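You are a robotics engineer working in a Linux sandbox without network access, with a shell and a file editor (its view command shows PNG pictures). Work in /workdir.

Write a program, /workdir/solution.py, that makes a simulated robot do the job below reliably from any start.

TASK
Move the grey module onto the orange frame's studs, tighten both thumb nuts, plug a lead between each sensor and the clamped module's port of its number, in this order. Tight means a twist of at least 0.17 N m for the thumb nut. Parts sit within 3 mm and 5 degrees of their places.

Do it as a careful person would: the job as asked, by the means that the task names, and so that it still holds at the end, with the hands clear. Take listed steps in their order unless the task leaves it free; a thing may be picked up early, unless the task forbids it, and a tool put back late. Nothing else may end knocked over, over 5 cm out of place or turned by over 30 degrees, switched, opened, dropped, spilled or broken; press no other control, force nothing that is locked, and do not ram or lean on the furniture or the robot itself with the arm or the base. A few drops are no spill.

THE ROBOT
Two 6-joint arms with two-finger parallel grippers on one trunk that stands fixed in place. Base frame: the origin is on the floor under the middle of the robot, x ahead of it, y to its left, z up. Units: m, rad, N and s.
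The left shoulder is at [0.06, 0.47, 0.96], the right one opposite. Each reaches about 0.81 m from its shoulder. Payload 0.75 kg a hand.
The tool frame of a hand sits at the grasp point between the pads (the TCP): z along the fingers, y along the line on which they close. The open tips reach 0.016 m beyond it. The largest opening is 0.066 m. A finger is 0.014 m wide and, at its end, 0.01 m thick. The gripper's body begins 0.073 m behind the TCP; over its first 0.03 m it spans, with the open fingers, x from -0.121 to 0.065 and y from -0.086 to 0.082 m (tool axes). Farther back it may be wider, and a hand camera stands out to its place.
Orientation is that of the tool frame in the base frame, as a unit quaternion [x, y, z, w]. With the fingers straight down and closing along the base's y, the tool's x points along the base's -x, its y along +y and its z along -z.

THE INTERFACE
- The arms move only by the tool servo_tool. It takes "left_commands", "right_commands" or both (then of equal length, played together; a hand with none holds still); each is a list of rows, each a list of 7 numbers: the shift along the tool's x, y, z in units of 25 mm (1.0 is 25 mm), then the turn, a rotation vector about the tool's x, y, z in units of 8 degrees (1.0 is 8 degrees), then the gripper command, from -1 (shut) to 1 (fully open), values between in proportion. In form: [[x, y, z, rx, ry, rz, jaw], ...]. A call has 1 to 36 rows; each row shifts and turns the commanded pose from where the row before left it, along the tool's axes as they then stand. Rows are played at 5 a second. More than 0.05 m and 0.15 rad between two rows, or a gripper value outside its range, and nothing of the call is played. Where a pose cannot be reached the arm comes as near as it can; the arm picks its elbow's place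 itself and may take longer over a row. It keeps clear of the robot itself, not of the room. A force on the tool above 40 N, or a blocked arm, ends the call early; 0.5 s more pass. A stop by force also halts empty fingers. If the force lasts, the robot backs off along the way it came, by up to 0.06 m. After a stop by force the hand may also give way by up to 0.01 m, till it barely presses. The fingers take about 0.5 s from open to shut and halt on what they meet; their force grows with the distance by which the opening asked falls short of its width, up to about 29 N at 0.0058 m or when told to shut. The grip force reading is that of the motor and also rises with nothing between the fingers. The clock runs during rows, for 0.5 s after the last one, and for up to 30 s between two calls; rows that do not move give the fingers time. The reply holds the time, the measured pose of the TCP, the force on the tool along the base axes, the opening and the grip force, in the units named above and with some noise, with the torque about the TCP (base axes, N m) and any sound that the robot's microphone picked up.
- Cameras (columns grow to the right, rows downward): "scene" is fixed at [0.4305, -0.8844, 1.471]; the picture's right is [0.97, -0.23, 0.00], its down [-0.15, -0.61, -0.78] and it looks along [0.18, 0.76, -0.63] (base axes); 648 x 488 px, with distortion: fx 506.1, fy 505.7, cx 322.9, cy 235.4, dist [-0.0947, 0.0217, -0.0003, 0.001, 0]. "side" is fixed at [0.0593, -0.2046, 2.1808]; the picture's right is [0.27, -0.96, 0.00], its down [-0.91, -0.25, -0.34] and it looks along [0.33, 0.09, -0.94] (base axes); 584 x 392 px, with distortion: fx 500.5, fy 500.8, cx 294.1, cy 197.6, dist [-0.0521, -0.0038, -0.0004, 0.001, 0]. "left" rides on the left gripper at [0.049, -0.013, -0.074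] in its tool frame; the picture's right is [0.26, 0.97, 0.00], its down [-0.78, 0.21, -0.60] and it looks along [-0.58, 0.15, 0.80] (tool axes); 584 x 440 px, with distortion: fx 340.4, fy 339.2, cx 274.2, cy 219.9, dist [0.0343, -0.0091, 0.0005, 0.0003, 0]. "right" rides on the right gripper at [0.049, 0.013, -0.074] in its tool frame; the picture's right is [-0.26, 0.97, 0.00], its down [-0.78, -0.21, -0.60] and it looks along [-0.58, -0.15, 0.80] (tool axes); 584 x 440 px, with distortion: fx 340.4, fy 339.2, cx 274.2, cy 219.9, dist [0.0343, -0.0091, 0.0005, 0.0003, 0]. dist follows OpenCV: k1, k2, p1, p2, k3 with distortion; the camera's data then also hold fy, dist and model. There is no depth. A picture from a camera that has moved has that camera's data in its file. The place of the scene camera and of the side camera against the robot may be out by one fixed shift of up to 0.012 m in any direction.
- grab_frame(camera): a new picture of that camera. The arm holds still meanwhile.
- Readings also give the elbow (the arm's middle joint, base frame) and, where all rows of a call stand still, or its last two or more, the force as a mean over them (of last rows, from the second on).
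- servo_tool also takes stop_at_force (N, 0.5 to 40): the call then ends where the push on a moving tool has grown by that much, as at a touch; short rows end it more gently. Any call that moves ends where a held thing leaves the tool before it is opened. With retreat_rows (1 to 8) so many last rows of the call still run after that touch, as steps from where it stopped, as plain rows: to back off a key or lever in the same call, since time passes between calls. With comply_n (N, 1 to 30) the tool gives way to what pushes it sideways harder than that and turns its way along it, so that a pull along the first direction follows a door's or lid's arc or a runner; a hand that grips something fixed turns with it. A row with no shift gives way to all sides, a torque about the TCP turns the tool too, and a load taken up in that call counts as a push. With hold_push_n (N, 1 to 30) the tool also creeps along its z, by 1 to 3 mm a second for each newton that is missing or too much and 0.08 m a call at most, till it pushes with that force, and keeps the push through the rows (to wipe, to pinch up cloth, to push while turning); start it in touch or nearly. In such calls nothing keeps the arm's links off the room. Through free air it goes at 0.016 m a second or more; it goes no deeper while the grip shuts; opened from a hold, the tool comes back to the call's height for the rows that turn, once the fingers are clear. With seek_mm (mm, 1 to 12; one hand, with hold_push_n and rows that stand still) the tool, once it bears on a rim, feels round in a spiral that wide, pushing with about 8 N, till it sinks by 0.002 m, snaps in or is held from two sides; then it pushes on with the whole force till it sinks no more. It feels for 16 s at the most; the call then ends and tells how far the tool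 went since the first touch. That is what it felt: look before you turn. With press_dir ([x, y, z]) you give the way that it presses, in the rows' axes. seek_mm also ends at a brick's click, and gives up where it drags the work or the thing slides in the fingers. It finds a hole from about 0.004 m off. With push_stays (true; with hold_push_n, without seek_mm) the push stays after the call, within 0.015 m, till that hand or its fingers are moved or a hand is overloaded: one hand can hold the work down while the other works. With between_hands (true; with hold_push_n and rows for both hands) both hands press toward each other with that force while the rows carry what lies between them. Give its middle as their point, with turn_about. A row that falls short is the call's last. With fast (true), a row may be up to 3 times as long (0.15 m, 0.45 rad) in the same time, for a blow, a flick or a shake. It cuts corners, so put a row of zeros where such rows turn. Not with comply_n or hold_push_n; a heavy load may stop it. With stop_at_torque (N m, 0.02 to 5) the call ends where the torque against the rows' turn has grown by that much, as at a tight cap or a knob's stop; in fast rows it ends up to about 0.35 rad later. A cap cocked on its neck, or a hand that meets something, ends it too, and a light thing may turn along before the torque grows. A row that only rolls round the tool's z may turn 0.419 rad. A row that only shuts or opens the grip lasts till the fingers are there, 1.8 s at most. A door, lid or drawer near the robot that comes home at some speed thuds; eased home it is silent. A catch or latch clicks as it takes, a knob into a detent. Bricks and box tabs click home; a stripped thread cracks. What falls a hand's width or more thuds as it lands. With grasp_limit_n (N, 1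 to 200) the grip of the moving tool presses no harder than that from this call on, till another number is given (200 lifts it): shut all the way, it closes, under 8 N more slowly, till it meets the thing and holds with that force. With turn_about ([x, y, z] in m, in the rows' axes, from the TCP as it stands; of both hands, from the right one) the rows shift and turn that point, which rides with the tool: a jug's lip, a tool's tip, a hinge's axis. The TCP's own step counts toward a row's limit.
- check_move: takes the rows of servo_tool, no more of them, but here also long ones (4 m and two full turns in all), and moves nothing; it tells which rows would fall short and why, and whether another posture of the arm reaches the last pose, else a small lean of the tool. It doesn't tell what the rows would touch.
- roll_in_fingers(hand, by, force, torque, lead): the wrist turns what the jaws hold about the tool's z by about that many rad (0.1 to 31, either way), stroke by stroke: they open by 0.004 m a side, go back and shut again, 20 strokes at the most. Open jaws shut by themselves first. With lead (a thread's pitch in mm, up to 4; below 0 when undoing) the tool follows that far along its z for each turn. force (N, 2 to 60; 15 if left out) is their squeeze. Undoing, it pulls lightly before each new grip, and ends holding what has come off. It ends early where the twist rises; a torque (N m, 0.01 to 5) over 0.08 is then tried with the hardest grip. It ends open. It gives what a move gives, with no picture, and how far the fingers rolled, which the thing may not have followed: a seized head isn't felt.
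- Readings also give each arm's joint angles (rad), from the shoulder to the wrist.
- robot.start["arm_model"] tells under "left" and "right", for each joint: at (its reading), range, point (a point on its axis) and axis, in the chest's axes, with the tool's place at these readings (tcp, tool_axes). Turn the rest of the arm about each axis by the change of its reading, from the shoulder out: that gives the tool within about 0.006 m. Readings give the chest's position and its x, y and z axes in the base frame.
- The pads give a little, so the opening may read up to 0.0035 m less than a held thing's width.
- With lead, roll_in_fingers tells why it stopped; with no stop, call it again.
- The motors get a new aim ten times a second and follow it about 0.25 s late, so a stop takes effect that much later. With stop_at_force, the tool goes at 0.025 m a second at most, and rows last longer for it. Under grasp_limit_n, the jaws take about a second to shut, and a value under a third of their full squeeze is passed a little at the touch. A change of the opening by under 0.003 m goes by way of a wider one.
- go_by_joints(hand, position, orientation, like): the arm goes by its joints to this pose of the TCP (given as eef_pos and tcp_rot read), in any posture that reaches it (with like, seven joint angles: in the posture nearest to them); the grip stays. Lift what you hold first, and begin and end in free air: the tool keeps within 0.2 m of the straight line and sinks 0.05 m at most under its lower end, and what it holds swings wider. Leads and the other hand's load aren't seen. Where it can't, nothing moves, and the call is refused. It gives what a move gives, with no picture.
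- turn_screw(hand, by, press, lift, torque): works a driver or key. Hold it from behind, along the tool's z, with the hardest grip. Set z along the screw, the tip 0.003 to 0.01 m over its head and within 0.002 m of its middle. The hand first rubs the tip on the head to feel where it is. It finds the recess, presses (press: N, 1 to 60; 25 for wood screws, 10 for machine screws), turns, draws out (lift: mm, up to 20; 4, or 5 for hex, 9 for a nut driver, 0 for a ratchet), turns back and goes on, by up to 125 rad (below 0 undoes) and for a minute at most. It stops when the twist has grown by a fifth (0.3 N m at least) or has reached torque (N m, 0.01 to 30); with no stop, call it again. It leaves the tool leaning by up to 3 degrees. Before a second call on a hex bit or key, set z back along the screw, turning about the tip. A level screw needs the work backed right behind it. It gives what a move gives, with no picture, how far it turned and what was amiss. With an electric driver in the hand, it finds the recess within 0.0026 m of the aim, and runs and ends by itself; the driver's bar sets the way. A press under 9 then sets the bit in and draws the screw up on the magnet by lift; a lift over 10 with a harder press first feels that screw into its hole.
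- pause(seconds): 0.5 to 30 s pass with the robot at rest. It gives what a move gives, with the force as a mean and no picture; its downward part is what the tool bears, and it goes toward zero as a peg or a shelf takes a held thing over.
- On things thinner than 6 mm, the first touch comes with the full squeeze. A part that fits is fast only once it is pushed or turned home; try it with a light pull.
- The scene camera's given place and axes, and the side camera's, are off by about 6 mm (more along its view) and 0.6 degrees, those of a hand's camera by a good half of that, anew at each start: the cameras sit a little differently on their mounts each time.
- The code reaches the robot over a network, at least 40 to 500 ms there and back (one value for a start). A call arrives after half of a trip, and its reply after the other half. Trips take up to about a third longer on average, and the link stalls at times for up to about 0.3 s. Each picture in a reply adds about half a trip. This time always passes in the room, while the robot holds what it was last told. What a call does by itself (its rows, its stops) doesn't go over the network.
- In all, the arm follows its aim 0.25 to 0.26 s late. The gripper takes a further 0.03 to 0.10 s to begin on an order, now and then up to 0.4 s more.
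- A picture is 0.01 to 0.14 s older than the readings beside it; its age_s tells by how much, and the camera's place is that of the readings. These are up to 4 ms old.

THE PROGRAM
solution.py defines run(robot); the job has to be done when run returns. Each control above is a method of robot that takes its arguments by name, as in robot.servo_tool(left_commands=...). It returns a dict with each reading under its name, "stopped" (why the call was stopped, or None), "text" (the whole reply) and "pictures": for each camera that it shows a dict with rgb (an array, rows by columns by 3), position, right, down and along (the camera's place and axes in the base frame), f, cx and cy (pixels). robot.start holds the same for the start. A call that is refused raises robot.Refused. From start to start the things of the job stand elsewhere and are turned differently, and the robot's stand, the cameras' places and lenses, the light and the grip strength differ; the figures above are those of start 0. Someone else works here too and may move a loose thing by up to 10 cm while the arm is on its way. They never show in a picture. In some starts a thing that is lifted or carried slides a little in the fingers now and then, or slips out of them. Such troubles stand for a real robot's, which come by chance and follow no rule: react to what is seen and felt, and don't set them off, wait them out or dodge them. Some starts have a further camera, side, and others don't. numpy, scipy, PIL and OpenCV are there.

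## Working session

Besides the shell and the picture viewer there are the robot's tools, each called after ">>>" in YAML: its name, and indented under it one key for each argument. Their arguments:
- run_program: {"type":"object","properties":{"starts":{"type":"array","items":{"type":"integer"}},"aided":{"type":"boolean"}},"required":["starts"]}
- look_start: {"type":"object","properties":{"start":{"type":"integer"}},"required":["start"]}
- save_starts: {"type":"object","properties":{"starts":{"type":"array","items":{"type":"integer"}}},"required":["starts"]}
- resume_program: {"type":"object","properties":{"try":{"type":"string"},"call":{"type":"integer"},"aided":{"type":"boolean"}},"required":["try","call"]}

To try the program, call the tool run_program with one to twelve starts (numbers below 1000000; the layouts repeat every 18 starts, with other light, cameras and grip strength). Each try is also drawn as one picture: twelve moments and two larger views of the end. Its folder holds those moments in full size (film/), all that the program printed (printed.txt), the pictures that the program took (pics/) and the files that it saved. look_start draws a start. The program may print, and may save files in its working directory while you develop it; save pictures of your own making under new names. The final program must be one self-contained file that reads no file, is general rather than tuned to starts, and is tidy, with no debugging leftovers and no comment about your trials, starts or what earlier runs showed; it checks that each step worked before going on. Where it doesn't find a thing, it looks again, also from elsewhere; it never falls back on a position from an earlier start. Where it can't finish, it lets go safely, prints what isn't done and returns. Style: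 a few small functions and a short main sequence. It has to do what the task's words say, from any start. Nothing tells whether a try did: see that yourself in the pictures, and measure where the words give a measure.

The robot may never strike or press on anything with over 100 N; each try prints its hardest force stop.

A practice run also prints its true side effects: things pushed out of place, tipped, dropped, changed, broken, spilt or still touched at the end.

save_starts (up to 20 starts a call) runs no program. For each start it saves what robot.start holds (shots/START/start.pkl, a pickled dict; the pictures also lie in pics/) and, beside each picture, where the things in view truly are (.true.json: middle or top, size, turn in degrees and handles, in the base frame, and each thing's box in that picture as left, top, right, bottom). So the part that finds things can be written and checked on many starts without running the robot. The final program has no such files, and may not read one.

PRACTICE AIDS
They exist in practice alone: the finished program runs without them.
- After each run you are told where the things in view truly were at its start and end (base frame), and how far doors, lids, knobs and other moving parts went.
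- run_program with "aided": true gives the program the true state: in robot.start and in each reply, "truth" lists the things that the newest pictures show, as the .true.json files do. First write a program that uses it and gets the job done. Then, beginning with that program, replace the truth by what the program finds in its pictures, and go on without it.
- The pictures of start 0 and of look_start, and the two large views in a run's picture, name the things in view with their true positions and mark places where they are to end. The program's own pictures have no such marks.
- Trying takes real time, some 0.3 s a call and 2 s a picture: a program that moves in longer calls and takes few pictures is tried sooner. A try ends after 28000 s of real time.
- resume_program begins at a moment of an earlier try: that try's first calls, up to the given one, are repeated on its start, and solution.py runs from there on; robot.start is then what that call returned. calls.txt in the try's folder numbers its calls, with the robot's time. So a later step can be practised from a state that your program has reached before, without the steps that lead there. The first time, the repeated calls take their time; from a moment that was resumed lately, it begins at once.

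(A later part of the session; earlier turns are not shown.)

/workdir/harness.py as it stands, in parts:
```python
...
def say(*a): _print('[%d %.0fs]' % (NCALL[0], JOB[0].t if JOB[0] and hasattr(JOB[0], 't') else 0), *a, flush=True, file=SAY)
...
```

>>> run_program:
  starts: [4,9,5,3,11]
  aided: true

```text
start 4: the program ran to its end; ended at 687 s after 240 calls; force stops 0; side effects: none; picture: runs/030_start4/film.png
truly, at the start (base frame, m): small electronic module middle [0.314, 0.247, 0.763], turned -90.0 degrees; thumb nut middle [0.444, 0.385, 0.75], turned -88.0 degrees; thumb nut middle [0.54, 0.29, 0.75], turned -38.0 degrees; sensor lead middle [0.287, -0.363, 0.748]; lead plug middle [0.303, -0.273, 0.749], turned -22.0 degrees; lead plug middle [0.333, -0.285, 0.747], turned -37.0 degrees; sensor lead middle [0.42, -0.387, 0.743]; lead plug middle [0.396, -0.298, 0.747], turned 3.0 degrees; lead plug middle [0.437, -0.292, 0.747], turned 3.0 degrees; sensor lead middle [0.5, -0.366, 0.743]; lead plug middle [0.471, -0.275, 0.747], turned -178.0 degrees; lead plug middle [0.51, -0.271, 0.747], turned -175.0 degrees; sensor lead middle [0.574, -0.28, 0.743]; lead plug middle [0.61, -0.192, 0.747], turned 142.0 degrees; lead plug middle [0.643, -0.214, 0.747], turned 145.0 degrees
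truly, at the end (base frame, m): small electronic module middle [0.49, 0.0, 0.805], turned -90.0 degrees; thumb nut middle [0.444, 0.385, 0.75], turned -88.0 degrees; thumb nut middle [0.54, 0.29, 0.75], turned -38.0 degrees; sensor lead middle [0.251, -0.004, 0.739]; lead plug middle [0.313, 0.076, 0.748], turned 127.0 degrees; lead plug middle [0.341, -0.048, 0.748], turned -114.0 degrees; sensor lead middle [0.265, 0.016, 0.756]; lead plug middle [0.27, 0.01, 0.75], turned 156.0 degrees; lead plug middle [0.371, -0.018, 0.789], turned 104.0 degrees; sensor lead middle [0.303, 0.024, 0.766]; lead plug middle [0.326, 0.01, 0.757], turned 58.0 degrees; lead plug middle [0.283, -0.103, 0.752], turned 28.0 degrees; sensor lead middle [0.575, -0.281, 0.743]; lead plug middle [0.609, -0.192, 0.748], turned 146.0 degrees; lead plug middle [0.643, -0.214, 0.747], turned 146.0 degrees; leaflet middle [0.784, 0.156, 0.873], turned -82.0 degrees
[43] CHECKPOINT survey call 43
[102] lead 1 pinch the left camera does not see the plug hang still
[157] lead 2 first the right arm was held up on its way to a pose
[210] lead 3 first the right arm was held up on its way to a pose
[224] lead 4 pick the plug is no longer where it was
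[240] cpu 60

start 9: the program ran to its end; ended at 1411 s after 595 calls; force stops 0; side effects: mod lead4 b is still touched; mod lead3 is still touched; mod lead4 is still touched; picture: runs/030_start9/film.png
truly, at the start (base frame, m): small electronic module middle [0.463, 0.308, 0.763], turned -88.0 degrees; thumb nut middle [0.529, 0.237, 0.75], turned -65.0 degrees; thumb nut middle [0.64, 0.264, 0.75], turned 108.0 degrees; sensor lead middle [0.434, -0.359, 0.743]; lead plug middle [0.406, -0.268, 0.747], turned -179.0 degrees; lead plug middle [0.446, -0.264, 0.747], turned -176.0 degrees; sensor lead middle [0.491, -0.326, 0.743]; lead plug middle [0.484, -0.231, 0.747], turned 168.0 degrees; lead plug middle [0.524, -0.237, 0.747], turned 171.0 degrees; sensor lead middle [0.569, -0.333, 0.743]; lead plug middle [0.562, -0.238, 0.747], turned 168.0 degrees; lead plug middle [0.602, -0.244, 0.747], turned 171.0 degrees; sensor lead middle [0.663, -0.322, 0.743]; lead plug middle [0.661, -0.227, 0.747], turned 165.0 degrees; lead plug middle [0.7, -0.235, 0.747], turned 168.0 degrees
truly, at the end (base frame, m): small electronic module middle [0.589, 0.001, 0.81], turned -90.0 degrees; thumb nut middle [0.529, 0.237, 0.75], turned -65.0 degrees; thumb nut middle [0.64, 0.264, 0.75], turned 108.0 degrees; sensor lead middle [0.565, 0.049, 0.872]; lead plug middle [0.597, 0.051, 0.849], turned 147.0 degrees; lead plug middle [0.495, 0.113, 0.836], turned 122.0 degrees; sensor lead middle [0.588, -0.022, 0.859]; lead plug middle [0.494, -0.039, 0.835], turned 20.0 degrees; lead plug middle [0.586, 0.026, 0.852], turned -19.0 degrees; sensor lead middle [0.57, -0.009, 0.875]; lead plug middle [0.495, 0.037, 0.835], turned 32.0 degrees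; lead plug middle [0.598, -0.013, 0.851], turned -5.0 degrees; sensor lead middle [0.579, -0.099, 0.879]; lead plug middle [0.493, -0.113, 0.835], turned 14.0 degrees; lead plug middle [0.597, -0.047, 0.858], turned -48.0 degrees; wiring chart middle [0.849, -0.266, 0.873], turned -87.0 degrees
[43] CHECKPOINT survey call 43
[595] cpu 114

start 5: the program ran to its end; ended at 854 s after 393 calls; force stops 0; side effects: mod lead3 b is still touched; mod lead3 is still touched; picture: runs/030_start5/film.png
truly, at the start (base frame, m): small electronic module middle [0.343, 0.288, 0.763], turned -74.0 degrees; thumb nut middle [0.572, 0.215, 0.75], turned -80.0 degrees; thumb nut middle [0.447, 0.29, 0.75], turned -2.0 degrees; sensor lead middle [0.278, -0.387, 0.743]; lead plug middle [0.259, -0.294, 0.747], turned 176.0 degrees; lead plug middle [0.299, -0.294, 0.747], turned 178.0 degrees; sensor lead middle [0.356, -0.376, 0.743]; lead plug middle [0.347, -0.281, 0.747], turned 169.0 degrees; lead plug middle [0.387, -0.286, 0.747], turned 172.0 degrees; sensor lead middle [0.446, -0.394, 0.745]; lead plug middle [0.428, -0.3, 0.747], turned -2.0 degrees; lead plug middle [0.468, -0.304, 0.748], turned -53.0 degrees; sensor lead middle [0.499, -0.379, 0.747]; lead plug middle [0.512, -0.287, 0.747], turned -21.0 degrees; lead plug middle [0.548, -0.296, 0.747], turned -20.0 degrees
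truly, at the end (base frame, m): small electronic module middle [0.441, -0.048, 0.811], turned -90.0 degrees; thumb nut middle [0.572, 0.215, 0.75], turned -80.0 degrees; thumb nut middle [0.447, 0.29, 0.75], turned -2.0 degrees; sensor lead middle [0.246, -0.112, 0.748]; lead plug middle [0.204, -0.135, 0.749], turned -113.0 degrees; lead plug middle [0.317, -0.014, 0.751], turned -93.0 degrees; sensor lead middle [0.297, 0.061, 0.835]; lead plug middle [0.301, 0.046, 0.755], turned 178.0 degrees; lead plug middle [0.344, -0.012, 0.835], turned 95.0 degrees; sensor lead middle [0.435, -0.127, 0.87]; lead plug middle [0.345, -0.163, 0.836], turned 44.0 degrees; lead plug middle [0.45, -0.096, 0.854], turned -27.0 degrees; sensor lead middle [0.558, -0.263, 0.749]; lead plug middle [0.489, -0.323, 0.748], turned 141.0 degrees; lead plug middle [0.501, -0.337, 0.748], turned 132.0 degrees; wiring chart middle [0.701, -0.411, 0.873], turned -90.0 degrees
[43] CHECKPOINT survey call 43
[95] lead 1 pick the right hand missed the plug
[150] lead 2 first the right arm was held up on its way to a pose
[244] lead 3 second the right arm was held up on its way to a pose
[393] cpu 92

start 3: the program ran to its end; ended at 1293 s after 592 calls; force stops 0; side effects: mod lead2 is still touched; picture: runs/030_start3/film.png
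truly, at the start (base frame, m): small electronic module middle [0.403, 0.197, 0.763], turned -105.0 degrees; thumb nut middle [0.529, 0.221, 0.75], turned -42.0 degrees; thumb nut middle [0.499, 0.16, 0.75], turned -100.0 degrees; sensor lead middle [0.4, -0.476, 0.745]; lead plug middle [0.345, -0.396, 0.747], turned -159.0 degrees; lead plug middle [0.373, -0.39, 0.748], turned -81.0 degrees; sensor lead middle [0.439, -0.424, 0.747]; lead plug middle [0.425, -0.332, 0.747], turned -4.0 degrees; lead plug middle [0.463, -0.332, 0.747], turned -4.0 degrees; sensor lead middle [0.543, -0.427, 0.743]; lead plug middle [0.531, -0.333, 0.747], turned 171.0 degrees; lead plug middle [0.571, -0.337, 0.747], turned 174.0 degrees; sensor lead middle [0.698, -0.34, 0.743]; lead plug middle [0.658, -0.254, 0.747], turned -171.0 degrees; lead plug middle [0.697, -0.245, 0.747], turned -168.0 degrees
truly, at the end (base frame, m): small electronic module middle [0.539, -0.1, 0.805], turned -90.0 degrees; thumb nut middle [0.529, 0.221, 0.75], turned -42.0 degrees; thumb nut middle [0.499, 0.16, 0.75], turned -100.0 degrees; sensor lead middle [0.517, -0.052, 0.86]; lead plug middle [0.548, -0.052, 0.845], turned 162.0 degrees; lead plug middle [0.445, 0.013, 0.836], turned 74.0 degrees; sensor lead middle [0.534, -0.118, 0.88]; lead plug middle [0.446, -0.138, 0.836], turned 31.0 degrees; lead plug middle [0.547, -0.083, 0.85], turned -18.0 degrees; sensor lead middle [0.53, -0.104, 0.875]; lead plug middle [0.446, -0.063, 0.836], turned 32.0 degrees; lead plug middle [0.548, -0.117, 0.845], turned 7.0 degrees; sensor lead middle [0.698, -0.34, 0.743]; lead plug middle [0.658, -0.254, 0.747], turned -171.0 degrees; lead plug middle [0.697, -0.245, 0.747], turned -168.0 degrees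; wiring chart middle [0.902, -0.338, 0.873], turned -78.0 degrees
[45] CHECKPOINT survey call 45
[575] lead 4 pick no loose lead is to be seen
[592] cpu 147

start 11: the program ran to its end; ended at 1241 s after 502 calls; force stops 0; side effects: mod lead2 is still touched; picture: runs/030_start11/film.png
truly, at the start (base frame, m): small electronic module middle [0.364, 0.373, 0.763], turned -84.0 degrees; thumb nut middle [0.467, 0.38, 0.75], turned 92.0 degrees; thumb nut middle [0.451, 0.295, 0.75], turned -77.0 degrees; sensor lead middle [0.307, -0.282, 0.743]; lead plug middle [0.305, -0.187, 0.747], turned 165.0 degrees; lead plug middle [0.344, -0.195, 0.747], turned 168.0 degrees; sensor lead middle [0.403, -0.284, 0.743]; lead plug middle [0.396, -0.19, 0.747], turned 167.0 degrees; lead plug middle [0.436, -0.196, 0.747], turned 170.0 degrees; sensor lead middle [0.531, -0.29, 0.743]; lead plug middle [0.479, -0.211, 0.747], turned -163.0 degrees; lead plug middle [0.517, -0.196, 0.747], turned -160.0 degrees; sensor lead middle [0.616, -0.178, 0.743]; lead plug middle [0.593, -0.086, 0.747], turned 178.0 degrees; lead plug middle [0.633, -0.084, 0.747], turned -179.0 degrees
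truly, at the end (base frame, m): small electronic module middle [0.49, 0.049, 0.805], turned -90.0 degrees; thumb nut middle [0.467, 0.38, 0.75], turned 92.0 degrees; thumb nut middle [0.451, 0.295, 0.75], turned -77.0 degrees; sensor lead middle [0.475, 0.118, 0.866]; lead plug middle [0.395, 0.163, 0.836], turned 62.0 degrees; lead plug middle [0.498, 0.097, 0.845], turned -11.0 degrees; sensor lead middle [0.48, 0.022, 0.873]; lead plug middle [0.395, 0.012, 0.836], turned 26.0 degrees; lead plug middle [0.498, 0.065, 0.845], turned -24.0 degrees; sensor lead middle [0.477, 0.046, 0.873]; lead plug middle [0.395, 0.088, 0.835], turned 39.0 degrees; lead plug middle [0.498, 0.032, 0.845], turned -22.0 degrees; sensor lead middle [0.616, -0.178, 0.743]; lead plug middle [0.593, -0.086, 0.747], turned 178.0 degrees; lead plug middle [0.633, -0.084, 0.747], turned -179.0 degrees; leaflet middle [0.719, 0.307, 0.873], turned -86.0 degrees
[43] CHECKPOINT survey call 43
[484] lead 4 pick no loose lead is to be seen
[502] cpu 128
```

```bash
cd /workdir; cat > lg.sh <<'E'
#!/bin/bash
# lg.sh run pattern
sed -n '/shift/,$p' runs/$1/say.txt | grep -E "$2" | sed 's/array//g; s/np.float64//g; s/  */ /g; s/\[ /[/g' | cut -c1-${3:-190}
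E
chmod +x lg.sh; for s in 4 5; do echo == $s; ./lg.sh 030_start$s '!!|\| |taut|hanging|held plug|plug seen|plugs' 260; done
```

```text
== 4
[84 269s] plugs [[439.0, -298.0, 747.0], [332.0, -291.0, 747.0], [305.0, -280.0, 747.0]] [(2.2), (1.9), (1.68)]
[89 283s] plug seen [1.8 -0.4 0.7 0.1 -0. -2.6] 52 0.69 tilt 0
[100 318s] hanging left None
[102 322s] hanging left None
[102 322s] !! lead 1 pinch the left camera does not see the plug hang still
[106 328s] servo_tool {} | heard: thud, thud, thud
[111 349s] plugs [[439.0, -299.0, 747.0], [474.0, -283.0, 747.0], [514.0, -278.0, 747.0]] [(2.21), (2.52), (2.57)]
[117 363s] plug seen [-0. -0.2 -0.1 -0.8 -0. -0. ] 69 0.9 tilt 0
[129 405s] hanging left (63, (0.89), ([3.46, 29.77, -3.63]), ([-0.08, -0.09, 0.99]), [('true', ([-2.6, 2.5, 0.5]), 5, 'est', 7)])
[131 409s] hanging left (65, (0.91), ([0.72, -3.76, -2.14]), ([-0.08, -0.09, 0.99]), [('true', ([-2.3, 5.2, 2.6]), 5, 'est', 7)])
[133 413s] hanging left (67, (0.93), ([0.1 , 2.77, 3.46]), ([-0.08, -0.07, 0.99]), [('true', ([-2.4, 2.6, -0.9]), 5, 'est', 6)])
[150 452s] taut 216 lean 14 alpha 90 -1.0
[156 466s] servo_tool {} | right hand out of reach, approached as far as the arm can: row 33 (row 33: the arm would meet the robot's body; short by 0.005 m and 0.035 rad)
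[157 468s] servo_tool {} | right hand out of reach, approached as far as the arm can: row 4 (row 4: the arm would meet the robot's body; short by 0.003 m and 0.017 rad)
[157 468s] !! lead 2 first the right arm was held up on its way to a pose
[159 469s] servo_tool {} | heard: thud, thud
[166 493s] plugs [[513.0, -279.0, 747.0]] [(2.57)]
[173 507s] plug seen [0.2 -0.2 0. -0.9 -0.1 0.2] 68 0.88 tilt 0
[185 549s] hanging left (64, (0.9), ([7.85, 28.04, -5.78]), ([-0.1 , -0.1 , 0.99]), [('true', ([-3.1, 3.1, 0.6]), 7, 'est', 8)])
[187 553s] hanging left (64, (0.9), ([0.47, 0.3 , 0.64]), ([-0.1 , -0.1 , 0.99]), [('true', ([-3.6, 2.8, -0.1]), 7, 'est', 8)])
[189 556s] hanging left (64, (0.88), ([-0.23, -0.33, 0. ]), ([-0.1 , -0.11, 0.99]), [('true', ([-3.3, 3.1, -0.1]), 7, 'est', 8)])
[203 592s] taut 214 lean 14 alpha 90 -1.0
[209 606s] servo_tool {} | right hand out of reach, approached as far as the arm can: row 31 (row 31: the arm would meet the robot's body; short by 0.006 m and 0.052 rad)
[210 612s] servo_tool {} | right hand out of reach, approached as far as the arm can: row 28 (row 28: the arm would meet the robot's body; short by 0.003 m and 0.017 rad)
[210 612s] !! lead 3 first the right arm was held up on its way to a pose
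[212 614s] servo_tool {} | heard: thud, thud
[219 638s] plugs [[278.0, -87.0, 748.0]] [(1.39)]
[224 650s] plug seen [1.7 0.1 -0.2 -0.1 -0. -3.9] 29 0.38 tilt 0
[224 650s] !! lead 4 pick the plug is no longer where it was
[240 687s] !! cpu 60
== 5
[84 258s] plugs [[350.0, -287.0, 746.0], [302.0, -300.0, 746.0], [263.0, -300.0, 746.0]] [(1.75), (1.51), (1.33)]
[89 267s] plug seen [-2.1 0.3 -0.6 0.1 -0. -0. ] 63 0.8 tilt 9
[90 269s] servo_tool {} | right hand out of reach, approached as far as the arm can: row 4 (row 4: the arm would meet the robot's body; short by 0.005 m and 0.0 rad)
[91 270s] servo_tool {} | right hand out of reach, approached as far as the arm can: row 1 (row 1: the arm would meet the robot's body; short by 0.009 m and 0.017 rad)
[92 271s] servo_tool {} | right hand out of reach, approached as far as the arm can: row 1 (row 1: the arm would meet the robot's body; short by 0.009 m and 0.017 rad)
[93 271s] servo_tool {} | right hand out of reach, approached as far as the arm can: row 1 (row 1: the arm would meet the robot's body; short by 0.01 m and 0.017 rad)
[94 272s] servo_tool {} | right hand out of reach, approached as far as the arm can: row 1 (row 1: the arm would meet the robot's body; short by 0.01 m and 0.017 rad)
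[95 273s] servo_tool {} | right hand out of reach, approached as far as the arm can: row 1 (row 1: the arm would meet the robot's body; short by 0.01 m and 0.017 rad)
[95 273s] !! lead 1 pick the right hand missed the plug
[104 295s] plugs [[390.0, -292.0, 746.0], [350.0, -287.0, 746.0], [302.0, -300.0, 746.0]] [(1.95), (1.75), (1.51)]
[109 303s] plug seen [-1.4 0.1 -0.4 -0.2 -0. 0.1] 71 0.93 tilt 0
[121 345s] hanging left (63, (0.88), ([-2.78, 29.23, -13.51]), ([-0.06, -0.11, 0.99]), [('true', ([-2.6, 3.1, 4.7]), 5, 'est', 7)])
[123 348s] hanging left (63, (0.88), ([-0.83, -2.71, -4.68]), ([-0.07, -0.14, 0.99]), [('true', ([-1.8, 5.6, 9.3]), 5, 'est', 9)])
[125 351s] hanging left (63, (0.89), ([1.66, 6.37, 9.34]), ([-0.05, -0.08, 1. ]), [('true', ([-3.3, -0.4, 0. ]), 5, 'est', 6)])
[127 354s] hanging left (64, (0.88), ([-0.09, -0.51, -0.27]), ([-0.06, -0.09, 0.99]), [('true', ([-3.3, 0.1, 0.3]), 5, 'est', 6)])
[143 386s] taut 214 lean 14 alpha 90 -1.0
[149 396s] servo_tool {} | right hand out of reach, approached as far as the arm can: row 21 (row 21: the arm would meet the robot's body; short by 0.004 m and 0.035 rad)
[150 397s] servo_tool {} | right hand out of reach, approached as far as the arm can: row 1 (row 1: the arm would meet the robot's body; short by 0.005 m and 0.035 rad)
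[150 397s] !! lead 2 first the right arm was held up on its way to a pose
[152 398s] servo_tool {} | heard: thud, thud
[159 422s] plugs [[390.0, -291.0, 746.0], [432.0, -305.0, 746.0]] [(1.95), (2.16)]
[165 436s] plug seen [-1.6 -1. -0.4 -0.3 0. 0.2] 67 0.87 tilt 0
[176 466s] hanging left (66, (0.9), ([10.46, -14.94, 2.95]), ([0.05, -0.1 , 0.99]), [('true', ([-4.1, 5.4, 5.2]), 5, 'est', 6)])
[178 470s] hanging left (66, (0.9), ([-1.44, 0.98, -0.59]), ([0.05, -0.13, 0.99]), [('true', ([-2.7, 5.2, 5.8]), 5, 'est', 8)])
[180 474s] hanging left (61, (0.85), ([0.32, 4.26, 3.22]), ([0.05, -0.1 , 0.99]), [('true', ([-3. , 1.1, 2.6]), 5, 'est', 6)])
[195 507s] taut 201 lean 14 alpha 90 -1.0
[202 515s] hanging right (61, (0.81), ([21.6 , 7.29, 19.59]), ([-0.09, -0.19, 0.98]), [('true', ([-8.3, -7. , -0.6]), 10, 'est', 12)])
[204 518s] hanging right (59, (0.78), ([-12.75, -5.96, 0.7 ]), ([-0.09, -0.15, 0.98]), [('true', ([-1.5, 2.2, -0.3]), 10, 'est', 10)])
[206 525s] hanging right (69, (0.92), ([3.96, 2.96, 0.9 ]), ([0.02, -0.11, 0.99]), [('true', ([-4.8, -3.5, -0.1]), 9, 'est', 6)])
[208 530s] hanging right (70, (0.92), ([-0.43, -2.43, 1.27]), ([-0.05, -0.14, 0.99]), [('true', ([-4.9, -2.3, -0.4]), 9, 'est', 9)])
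[213 540s] held plug [1.26 -0.67 -0.46] alpha 68 43 0.68 0.0138 [('true', ([-4.4, -1.1, -0.3]), 8, 'est', 7)]
[222 559s] held plug [-0.1 -0.5 0.07] alpha 68 44 0.74 0.0138 [('true', ([-4.6, -1.3, -0.4]), 0, 'est', 0)]
[234 568s] servo_tool {} | heard: snap
[243 593s] servo_tool {} | right hand out of reach, approached as far as the arm can: row 33 (row 33: the arm would meet the robot's body; short by 0.004 m and 0.035 rad)
[244 594s] servo_tool {} | right hand out of reach, approached as far as the arm can: row 4 (row 4: the arm would meet the robot's body; short by 0.003 m and 0.017 rad)
[244 594s] !! lead 3 second the right arm was held up on its way to a pose
[246 595s] servo_tool {} | heard: thud
[253 619s] plugs [] []
[255 623s] plugs [[432.0, -305.0, 746.0], [514.0, -292.0, 746.0]] [(2.16), (2.63)]
[261 630s] plug seen [-1.4 -0.8 -0.3 -0.2 -0. 0. ] 67 0.87 tilt 0
[274 673s] hanging left (68, (0.95), ([-0.38, 12.8 , 7.87]), ([-0.07, 0.04, 1. ]), [('true', ([-4. , 0.4, 0.3]), 4, 'est', 4)])
[276 676s] hanging left (64, (0.89), ([-1.55, -4.32, -5.29]), ([-0.08, 0.01, 1. ]), [('true', ([-2.5, 4.6, 5.6]), 4, 'est', 5)])
[278 679s] hanging left (65, (0.91), ([-0.58, -2.05, -2.1 ]), ([-0.08, -0.01, 1. ]), [('true', ([-2. , 6.5, 7.7]), 4, 'est', 5)])
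[280 683s] hanging left (60, (0.84), ([1.38, 5.53, 6.16]), ([-0.07, 0.03, 1. ]), [('true', ([-3.3, 1.2, 1.5]), 4, 'est', 5)])
[282 686s] hanging left (62, (0.87), ([0.13, 0.29, 0.09]), ([-0.07, 0.03, 1. ]), [('true', ([-3.4, 0.9, 1.4]), 4, 'est', 4)])
[298 720s] taut 195 lean 14 alpha 90 -1.0
[305 728s] hanging right (64, (0.84), ([-3.63, 28.8 , 19.37]), ([-0.11, -0. , 0.99]), [('true', ([-3.3, -11.1, -0.9]), 12, 'est', 6)])
[307 731s] hanging right (68, (0.9), ([1.52, -23.55, -0.4 ]), ([-0.12, 0.02, 0.99]), [('true', ([-2.8, 1.6, -0.5]), 10, 'est', 7)])
[309 734s] hanging right (67, (0.89), ([0.02, 19.17, 2.01]), ([-0.12, -0.14, 0.98]), [('true', ([-3.9, -9.5, -0.6]), 11, 'est', 11)])
[311 737s] hanging right (64, (0.84), ([-0.86, -10.14, 0.16]), ([-0.12, -0.1 , 0.99]), [('true', ([-3. , -5.1, -0.7]), 10, 'est', 9)])
[313 740s] hanging right (68, (0.9), ([0.21, 5.1 , 0.55]), ([-0.12, -0.1 , 0.99]), [('true', ([-3.2, -8.2, -0.2]), 10, 'est', 9)])
[315 744s] hanging right (68, (0.9), ([0.19, -3.48, 1.11]), ([-0.13, -0.14, 0.98]), [('true', ([-3.4, -4. , -0.4]), 11, 'est', 11)])
[320 752s] held plug [-1.51 -0.36 -0.71] alpha 66 39 0.7 0.0135 [('true', ([-3.5, -2.9, -1. ]), 8, 'est', 10)]
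[329 770s] held plug [0.19 -0.4 -0.32] alpha 67 44 0.79 0.0134 [('true', ([-2.8, -2.4, 0.5]), 2, 'est', 1)]
[339 778s] servo_tool {} | heard: snap
[349 794s] hanging right (68, (0.91), ([0.13, 2.88, 1.22]), ([-0.08, 0.04, 1. ]), [('true', ([-2.2, -4.7, 0.2]), 6, 'est', 5)])
[351 798s] hanging right (67, (0.89), ([0.19, -1.79, 0.6 ]), ([-0.08, 0.08, 0.99]), [('true', ([-2.5, -2.7, -0.4]), 6, 'est', 7)])
[356 803s] held plug [-0.02 -0.53 0.91] alpha 68 43 0.71 0.0138 [('true', ([-1.7, -2.7, 0. ]), 6, 'est', 6)]
[364 828s] held plug [0.18 -0.55 -0.37] alpha 68 46 0.79 0.0137 [('true', ([-3.4, -1. , 0. ]), 0, 'est', 1)]
[374 836s] servo_tool {} | heard: snap
[393 854s] !! cpu 92
```

```bash
cd /workdir; ./lg.sh 030_start9 '!!|\| |taut|held plug|peck|pull|unplug' 170; ./lg.sh 030_start9 draw | head -12
```

```text
[124 391s] taut 195 lean 14 alpha 90 -1.0
[142 424s] held plug [-0.3 -0.01 -0.14] alpha 67 47 0.82 0.0133 [('true', ([-5.1, 3.1, 0.4]), 8, 'est', 9)]
[151 452s] held plug [0.14 -0.12 -0.1 ] alpha 67 48 0.85 0.0133 [('true', ([-5.4, 3.1, 0.6]), 1, 'est', 0)]
[159 462s] servo_tool {} | heard: snap
[159 462s] peck [0. 0.] at [-0.28 1.16 0.59] True
[177 498s] held plug [1.35 0.22 -1.88] alpha 70 43 0.8 0.0134 [('true', ([-5.1, 4.4, 0.2]), 3, 'est', 4)]
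[185 523s] held plug [-1.09 -0.16 1.17] alpha 67 42 0.77 0.0134 [('true', ([-4.8, 4.7, 1.3]), 2, 'est', 2)]
[194 534s] servo_tool {} | heard: snap
[194 534s] peck [0. 0.] at [0.1 0.54 -1.56] True
[239 660s] taut 198 lean 14 alpha 91 -1.0
[257 705s] held plug [0.43 0.14 0.22] alpha 64 47 0.8 0.0134 [('true', ([-4.9, 2.3, 0.1]), 9, 'est', 13)]
[266 725s] held plug [-0.3 -0.1 -0.01] alpha 67 49 0.85 0.0133 [('true', ([-4.4, 2.3, 0.9]), 4, 'est', 3)]
[275 736s] servo_tool {} | heard: snap
[275 736s] peck [0. 0.] at [-0.34 0.36 -0.08] True
[292 766s] held plug [-0.29 -0.09 -0.37] alpha 70 41 0.71 0.0134 [('true', ([-4.4, 3.1, 0.3]), 4, 'est', 5)]
[300 794s] held plug [-0.09 -0.16 0.33] alpha 67 44 0.75 0.0133 [('true', ([-4.8, 4.4, 0.9]), 2, 'est', 3)]
[315 812s] pull 2.5
[315 812s] peck [0. 0.] at [-0.48 -1.2 4.85] True
[361 942s] taut 197 lean 14 alpha 91 -1.0
[377 971s] held plug [-0.75 0.16 -0.98] alpha 64 46 0.83 0.0135 [('true', ([-5.1, 2.4, -0.5]), 10, 'est', 13)]
[386 993s] held plug [0.57 -0.04 -0.11] alpha 60 39 0.69 0.0134 [('true', ([-5.1, 2.5, 0.8]), 2, 'est', 5)]
[394 1004s] peck [0. 0.] at [0.35 1.41 9.46] False
[397 1006s] held plug [-1.11 0.02 0.72] alpha 64 45 0.82 0.0132 [('true', ([-4.9, 3.7, 1.1]), 5, 'est', 4)]
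[406 1017s] servo_tool {} | heard: snap
[406 1017s] peck [0. -0.4] at [-0.23 0.48 0.77] True
[424 1063s] held plug [-0.82 -0.08 0.37] alpha 65 45 0.77 0.0134 [('true', ([-5. , 2.1, -0.2]), 1, 'est', 1)]
[432 1088s] held plug [0.14 -0.06 -0.31] alpha 67 50 0.84 0.0134 [('true', ([-4. , 4.3, 1.7]), 2, 'est', 2)]
[442 1100s] servo_tool {} | heard: snap
[442 1100s] peck [0. 0.] at [-0.33 -0.12 -1.43] True
[489 1231s] taut 195 lean 14 alpha 54 -0.8
[505 1262s] held plug [-1.39 -0.01 -0.43] alpha 63 42 0.75 0.0134 [('true', ([-4.9, 3.4, 0.4]), 5, 'est', 10)]
[514 1284s] held plug [-0.66 -0.05 0.43] alpha 66 50 0.89 0.0134 [('true', ([-4.9, 2.9, 0.4]), 5, 'est', 3)]
[520 1291s] servo_tool {} | heard: snap
[520 1291s] peck [0. 0.] at [-0.21 0.3 -0.06] True
[537 1324s] held plug [0.04 -0.06 0.02] alpha 69 47 0.8 0.0137 [('true', ([-4.4, 3.3, 0.6]), 5, 'est', 6)]
[545 1352s] held plug [-0.07 -0.16 0.22] alpha 68 50 0.83 0.0136 [('true', ([-4.5, 4.2, 0. ]), 1, 'est', 2)]
[553 1361s] peck [0. 0.] at [2.57 -2.01 7.66] False
[556 1363s] held plug [0.06 -0.03 -0.35] alpha 67 51 0.86 0.0136 [('true', ([-5.7, 37.5, -10.8]), 2, 'est', 0), ('true', ([-4.7, 4.5, 2.2]), 1, 'est', 0)]
[570 1379s] pull 2.2
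[570 1379s] peck [0. 0.] at [-1.23 -2.29 2.38] True
[586 1404s] unplug 3 [-0.69 0.09 0.99] [11.3 5.8 -6.4] 0.0135
[588 1406s] unplug 6 [-0.67 0.3 3. ] [13.5 5.6 -8.1] 0.0135
[590 1407s] unplug 9 [-0.87 0.52 4.36] [-3.4 -2.5 -5.2] 0.0135
[592 1409s] unplug 12 [-0.39 0.77 6.43] [8.4 3.1 -8.9] 0.0135
[594 1411s] unplug 16 [-1.36 2.37 9.09] [2.3 0.4 -11. ] 0.0135
[595 1411s] !! cpu 114
[122 389s] draw 58.8 [1.3 2.1 6. ] [-4.7 3.5 -4.6]
[123 390s] draw 56.0 [1.3 2.9 7.6] [-2. 1.2 -3.3]
[124 391s] draw 54.7 [1.1 2.3 8.1] [-1. -0.1 -3.5]
[236 656s] draw 57.7 [2.8 1.5 6.9] [-3.9 3. -6.1]
[237 658s] draw 54.5 [2.2 3. 9.7] [-3.1 0.8 -5.4]
[238 659s] draw 52.7 [2.8 3.2 10. ] [-3.7 0.6 -7.2]
[239 660s] draw 51.8 [2. 3. 10.4] [-3.8 1.3 -6.1]
[359 939s] draw 57.0 [1.7 1.5 7.2] [-9.1 5.4 -9.8]
[360 941s] draw 54.2 [2.1 1.5 9.8] [-3.4 2.3 -6.9]
[361 942s] draw 52.9 [2.4 3.1 10.1] [-2.9 2.4 -7.1]
[488 1230s] draw 56.3 [2.4 3.8 8.6] [-4.9 2. -6. ]
[489 1231s] draw 55.0 [5.7 7.4 6. ] [-4.5 2.7 -5.8]
```

```bash
cd /workdir; ls; wc -l src/*.py
```

```text
__pycache__
ba.py
build.py
dev.py
e1.py
e10.py
e11.py
e12.py
e13.py
e14.py
e2.py
e3.py
e4.py
e5.py
e6.py
e7.py
e8.py
e9.py
ed.py
geo_fing.py
geo_frame.py
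geo_mod.py
harness.py
kin.py
lg.sh
lib.py
mock.py
off.py
pics
runs
shots
show.py
solution.py
src
start0
t1.py
t10.py
t11.py
t12.py
t13.py
t14.py
t15.py
t16.py
t17.py
t18.py
t19.py
t2.py
t20.py
t21.py
t22.py
t23.py
t24.py
t25.py
t3.py
t4.py
t5.py
t6.py
t7.py
t8.py
t9.py
tools.py
v
vis.py
  104 src/10_math.py
  253 src/20_arm.py
  172 src/30_see.py
  122 src/40_parts.py
  165 src/50_sight.py
  131 src/55_find.py
   64 src/60_job.py
   65 src/61_fit_in.py
  165 src/62_module.py
  227 src/64_nuts.py
  101 src/66_leads.py
  219 src/67_pass.py
   79 src/68_plug.py
   27 src/90_main.py
 1894 total
```

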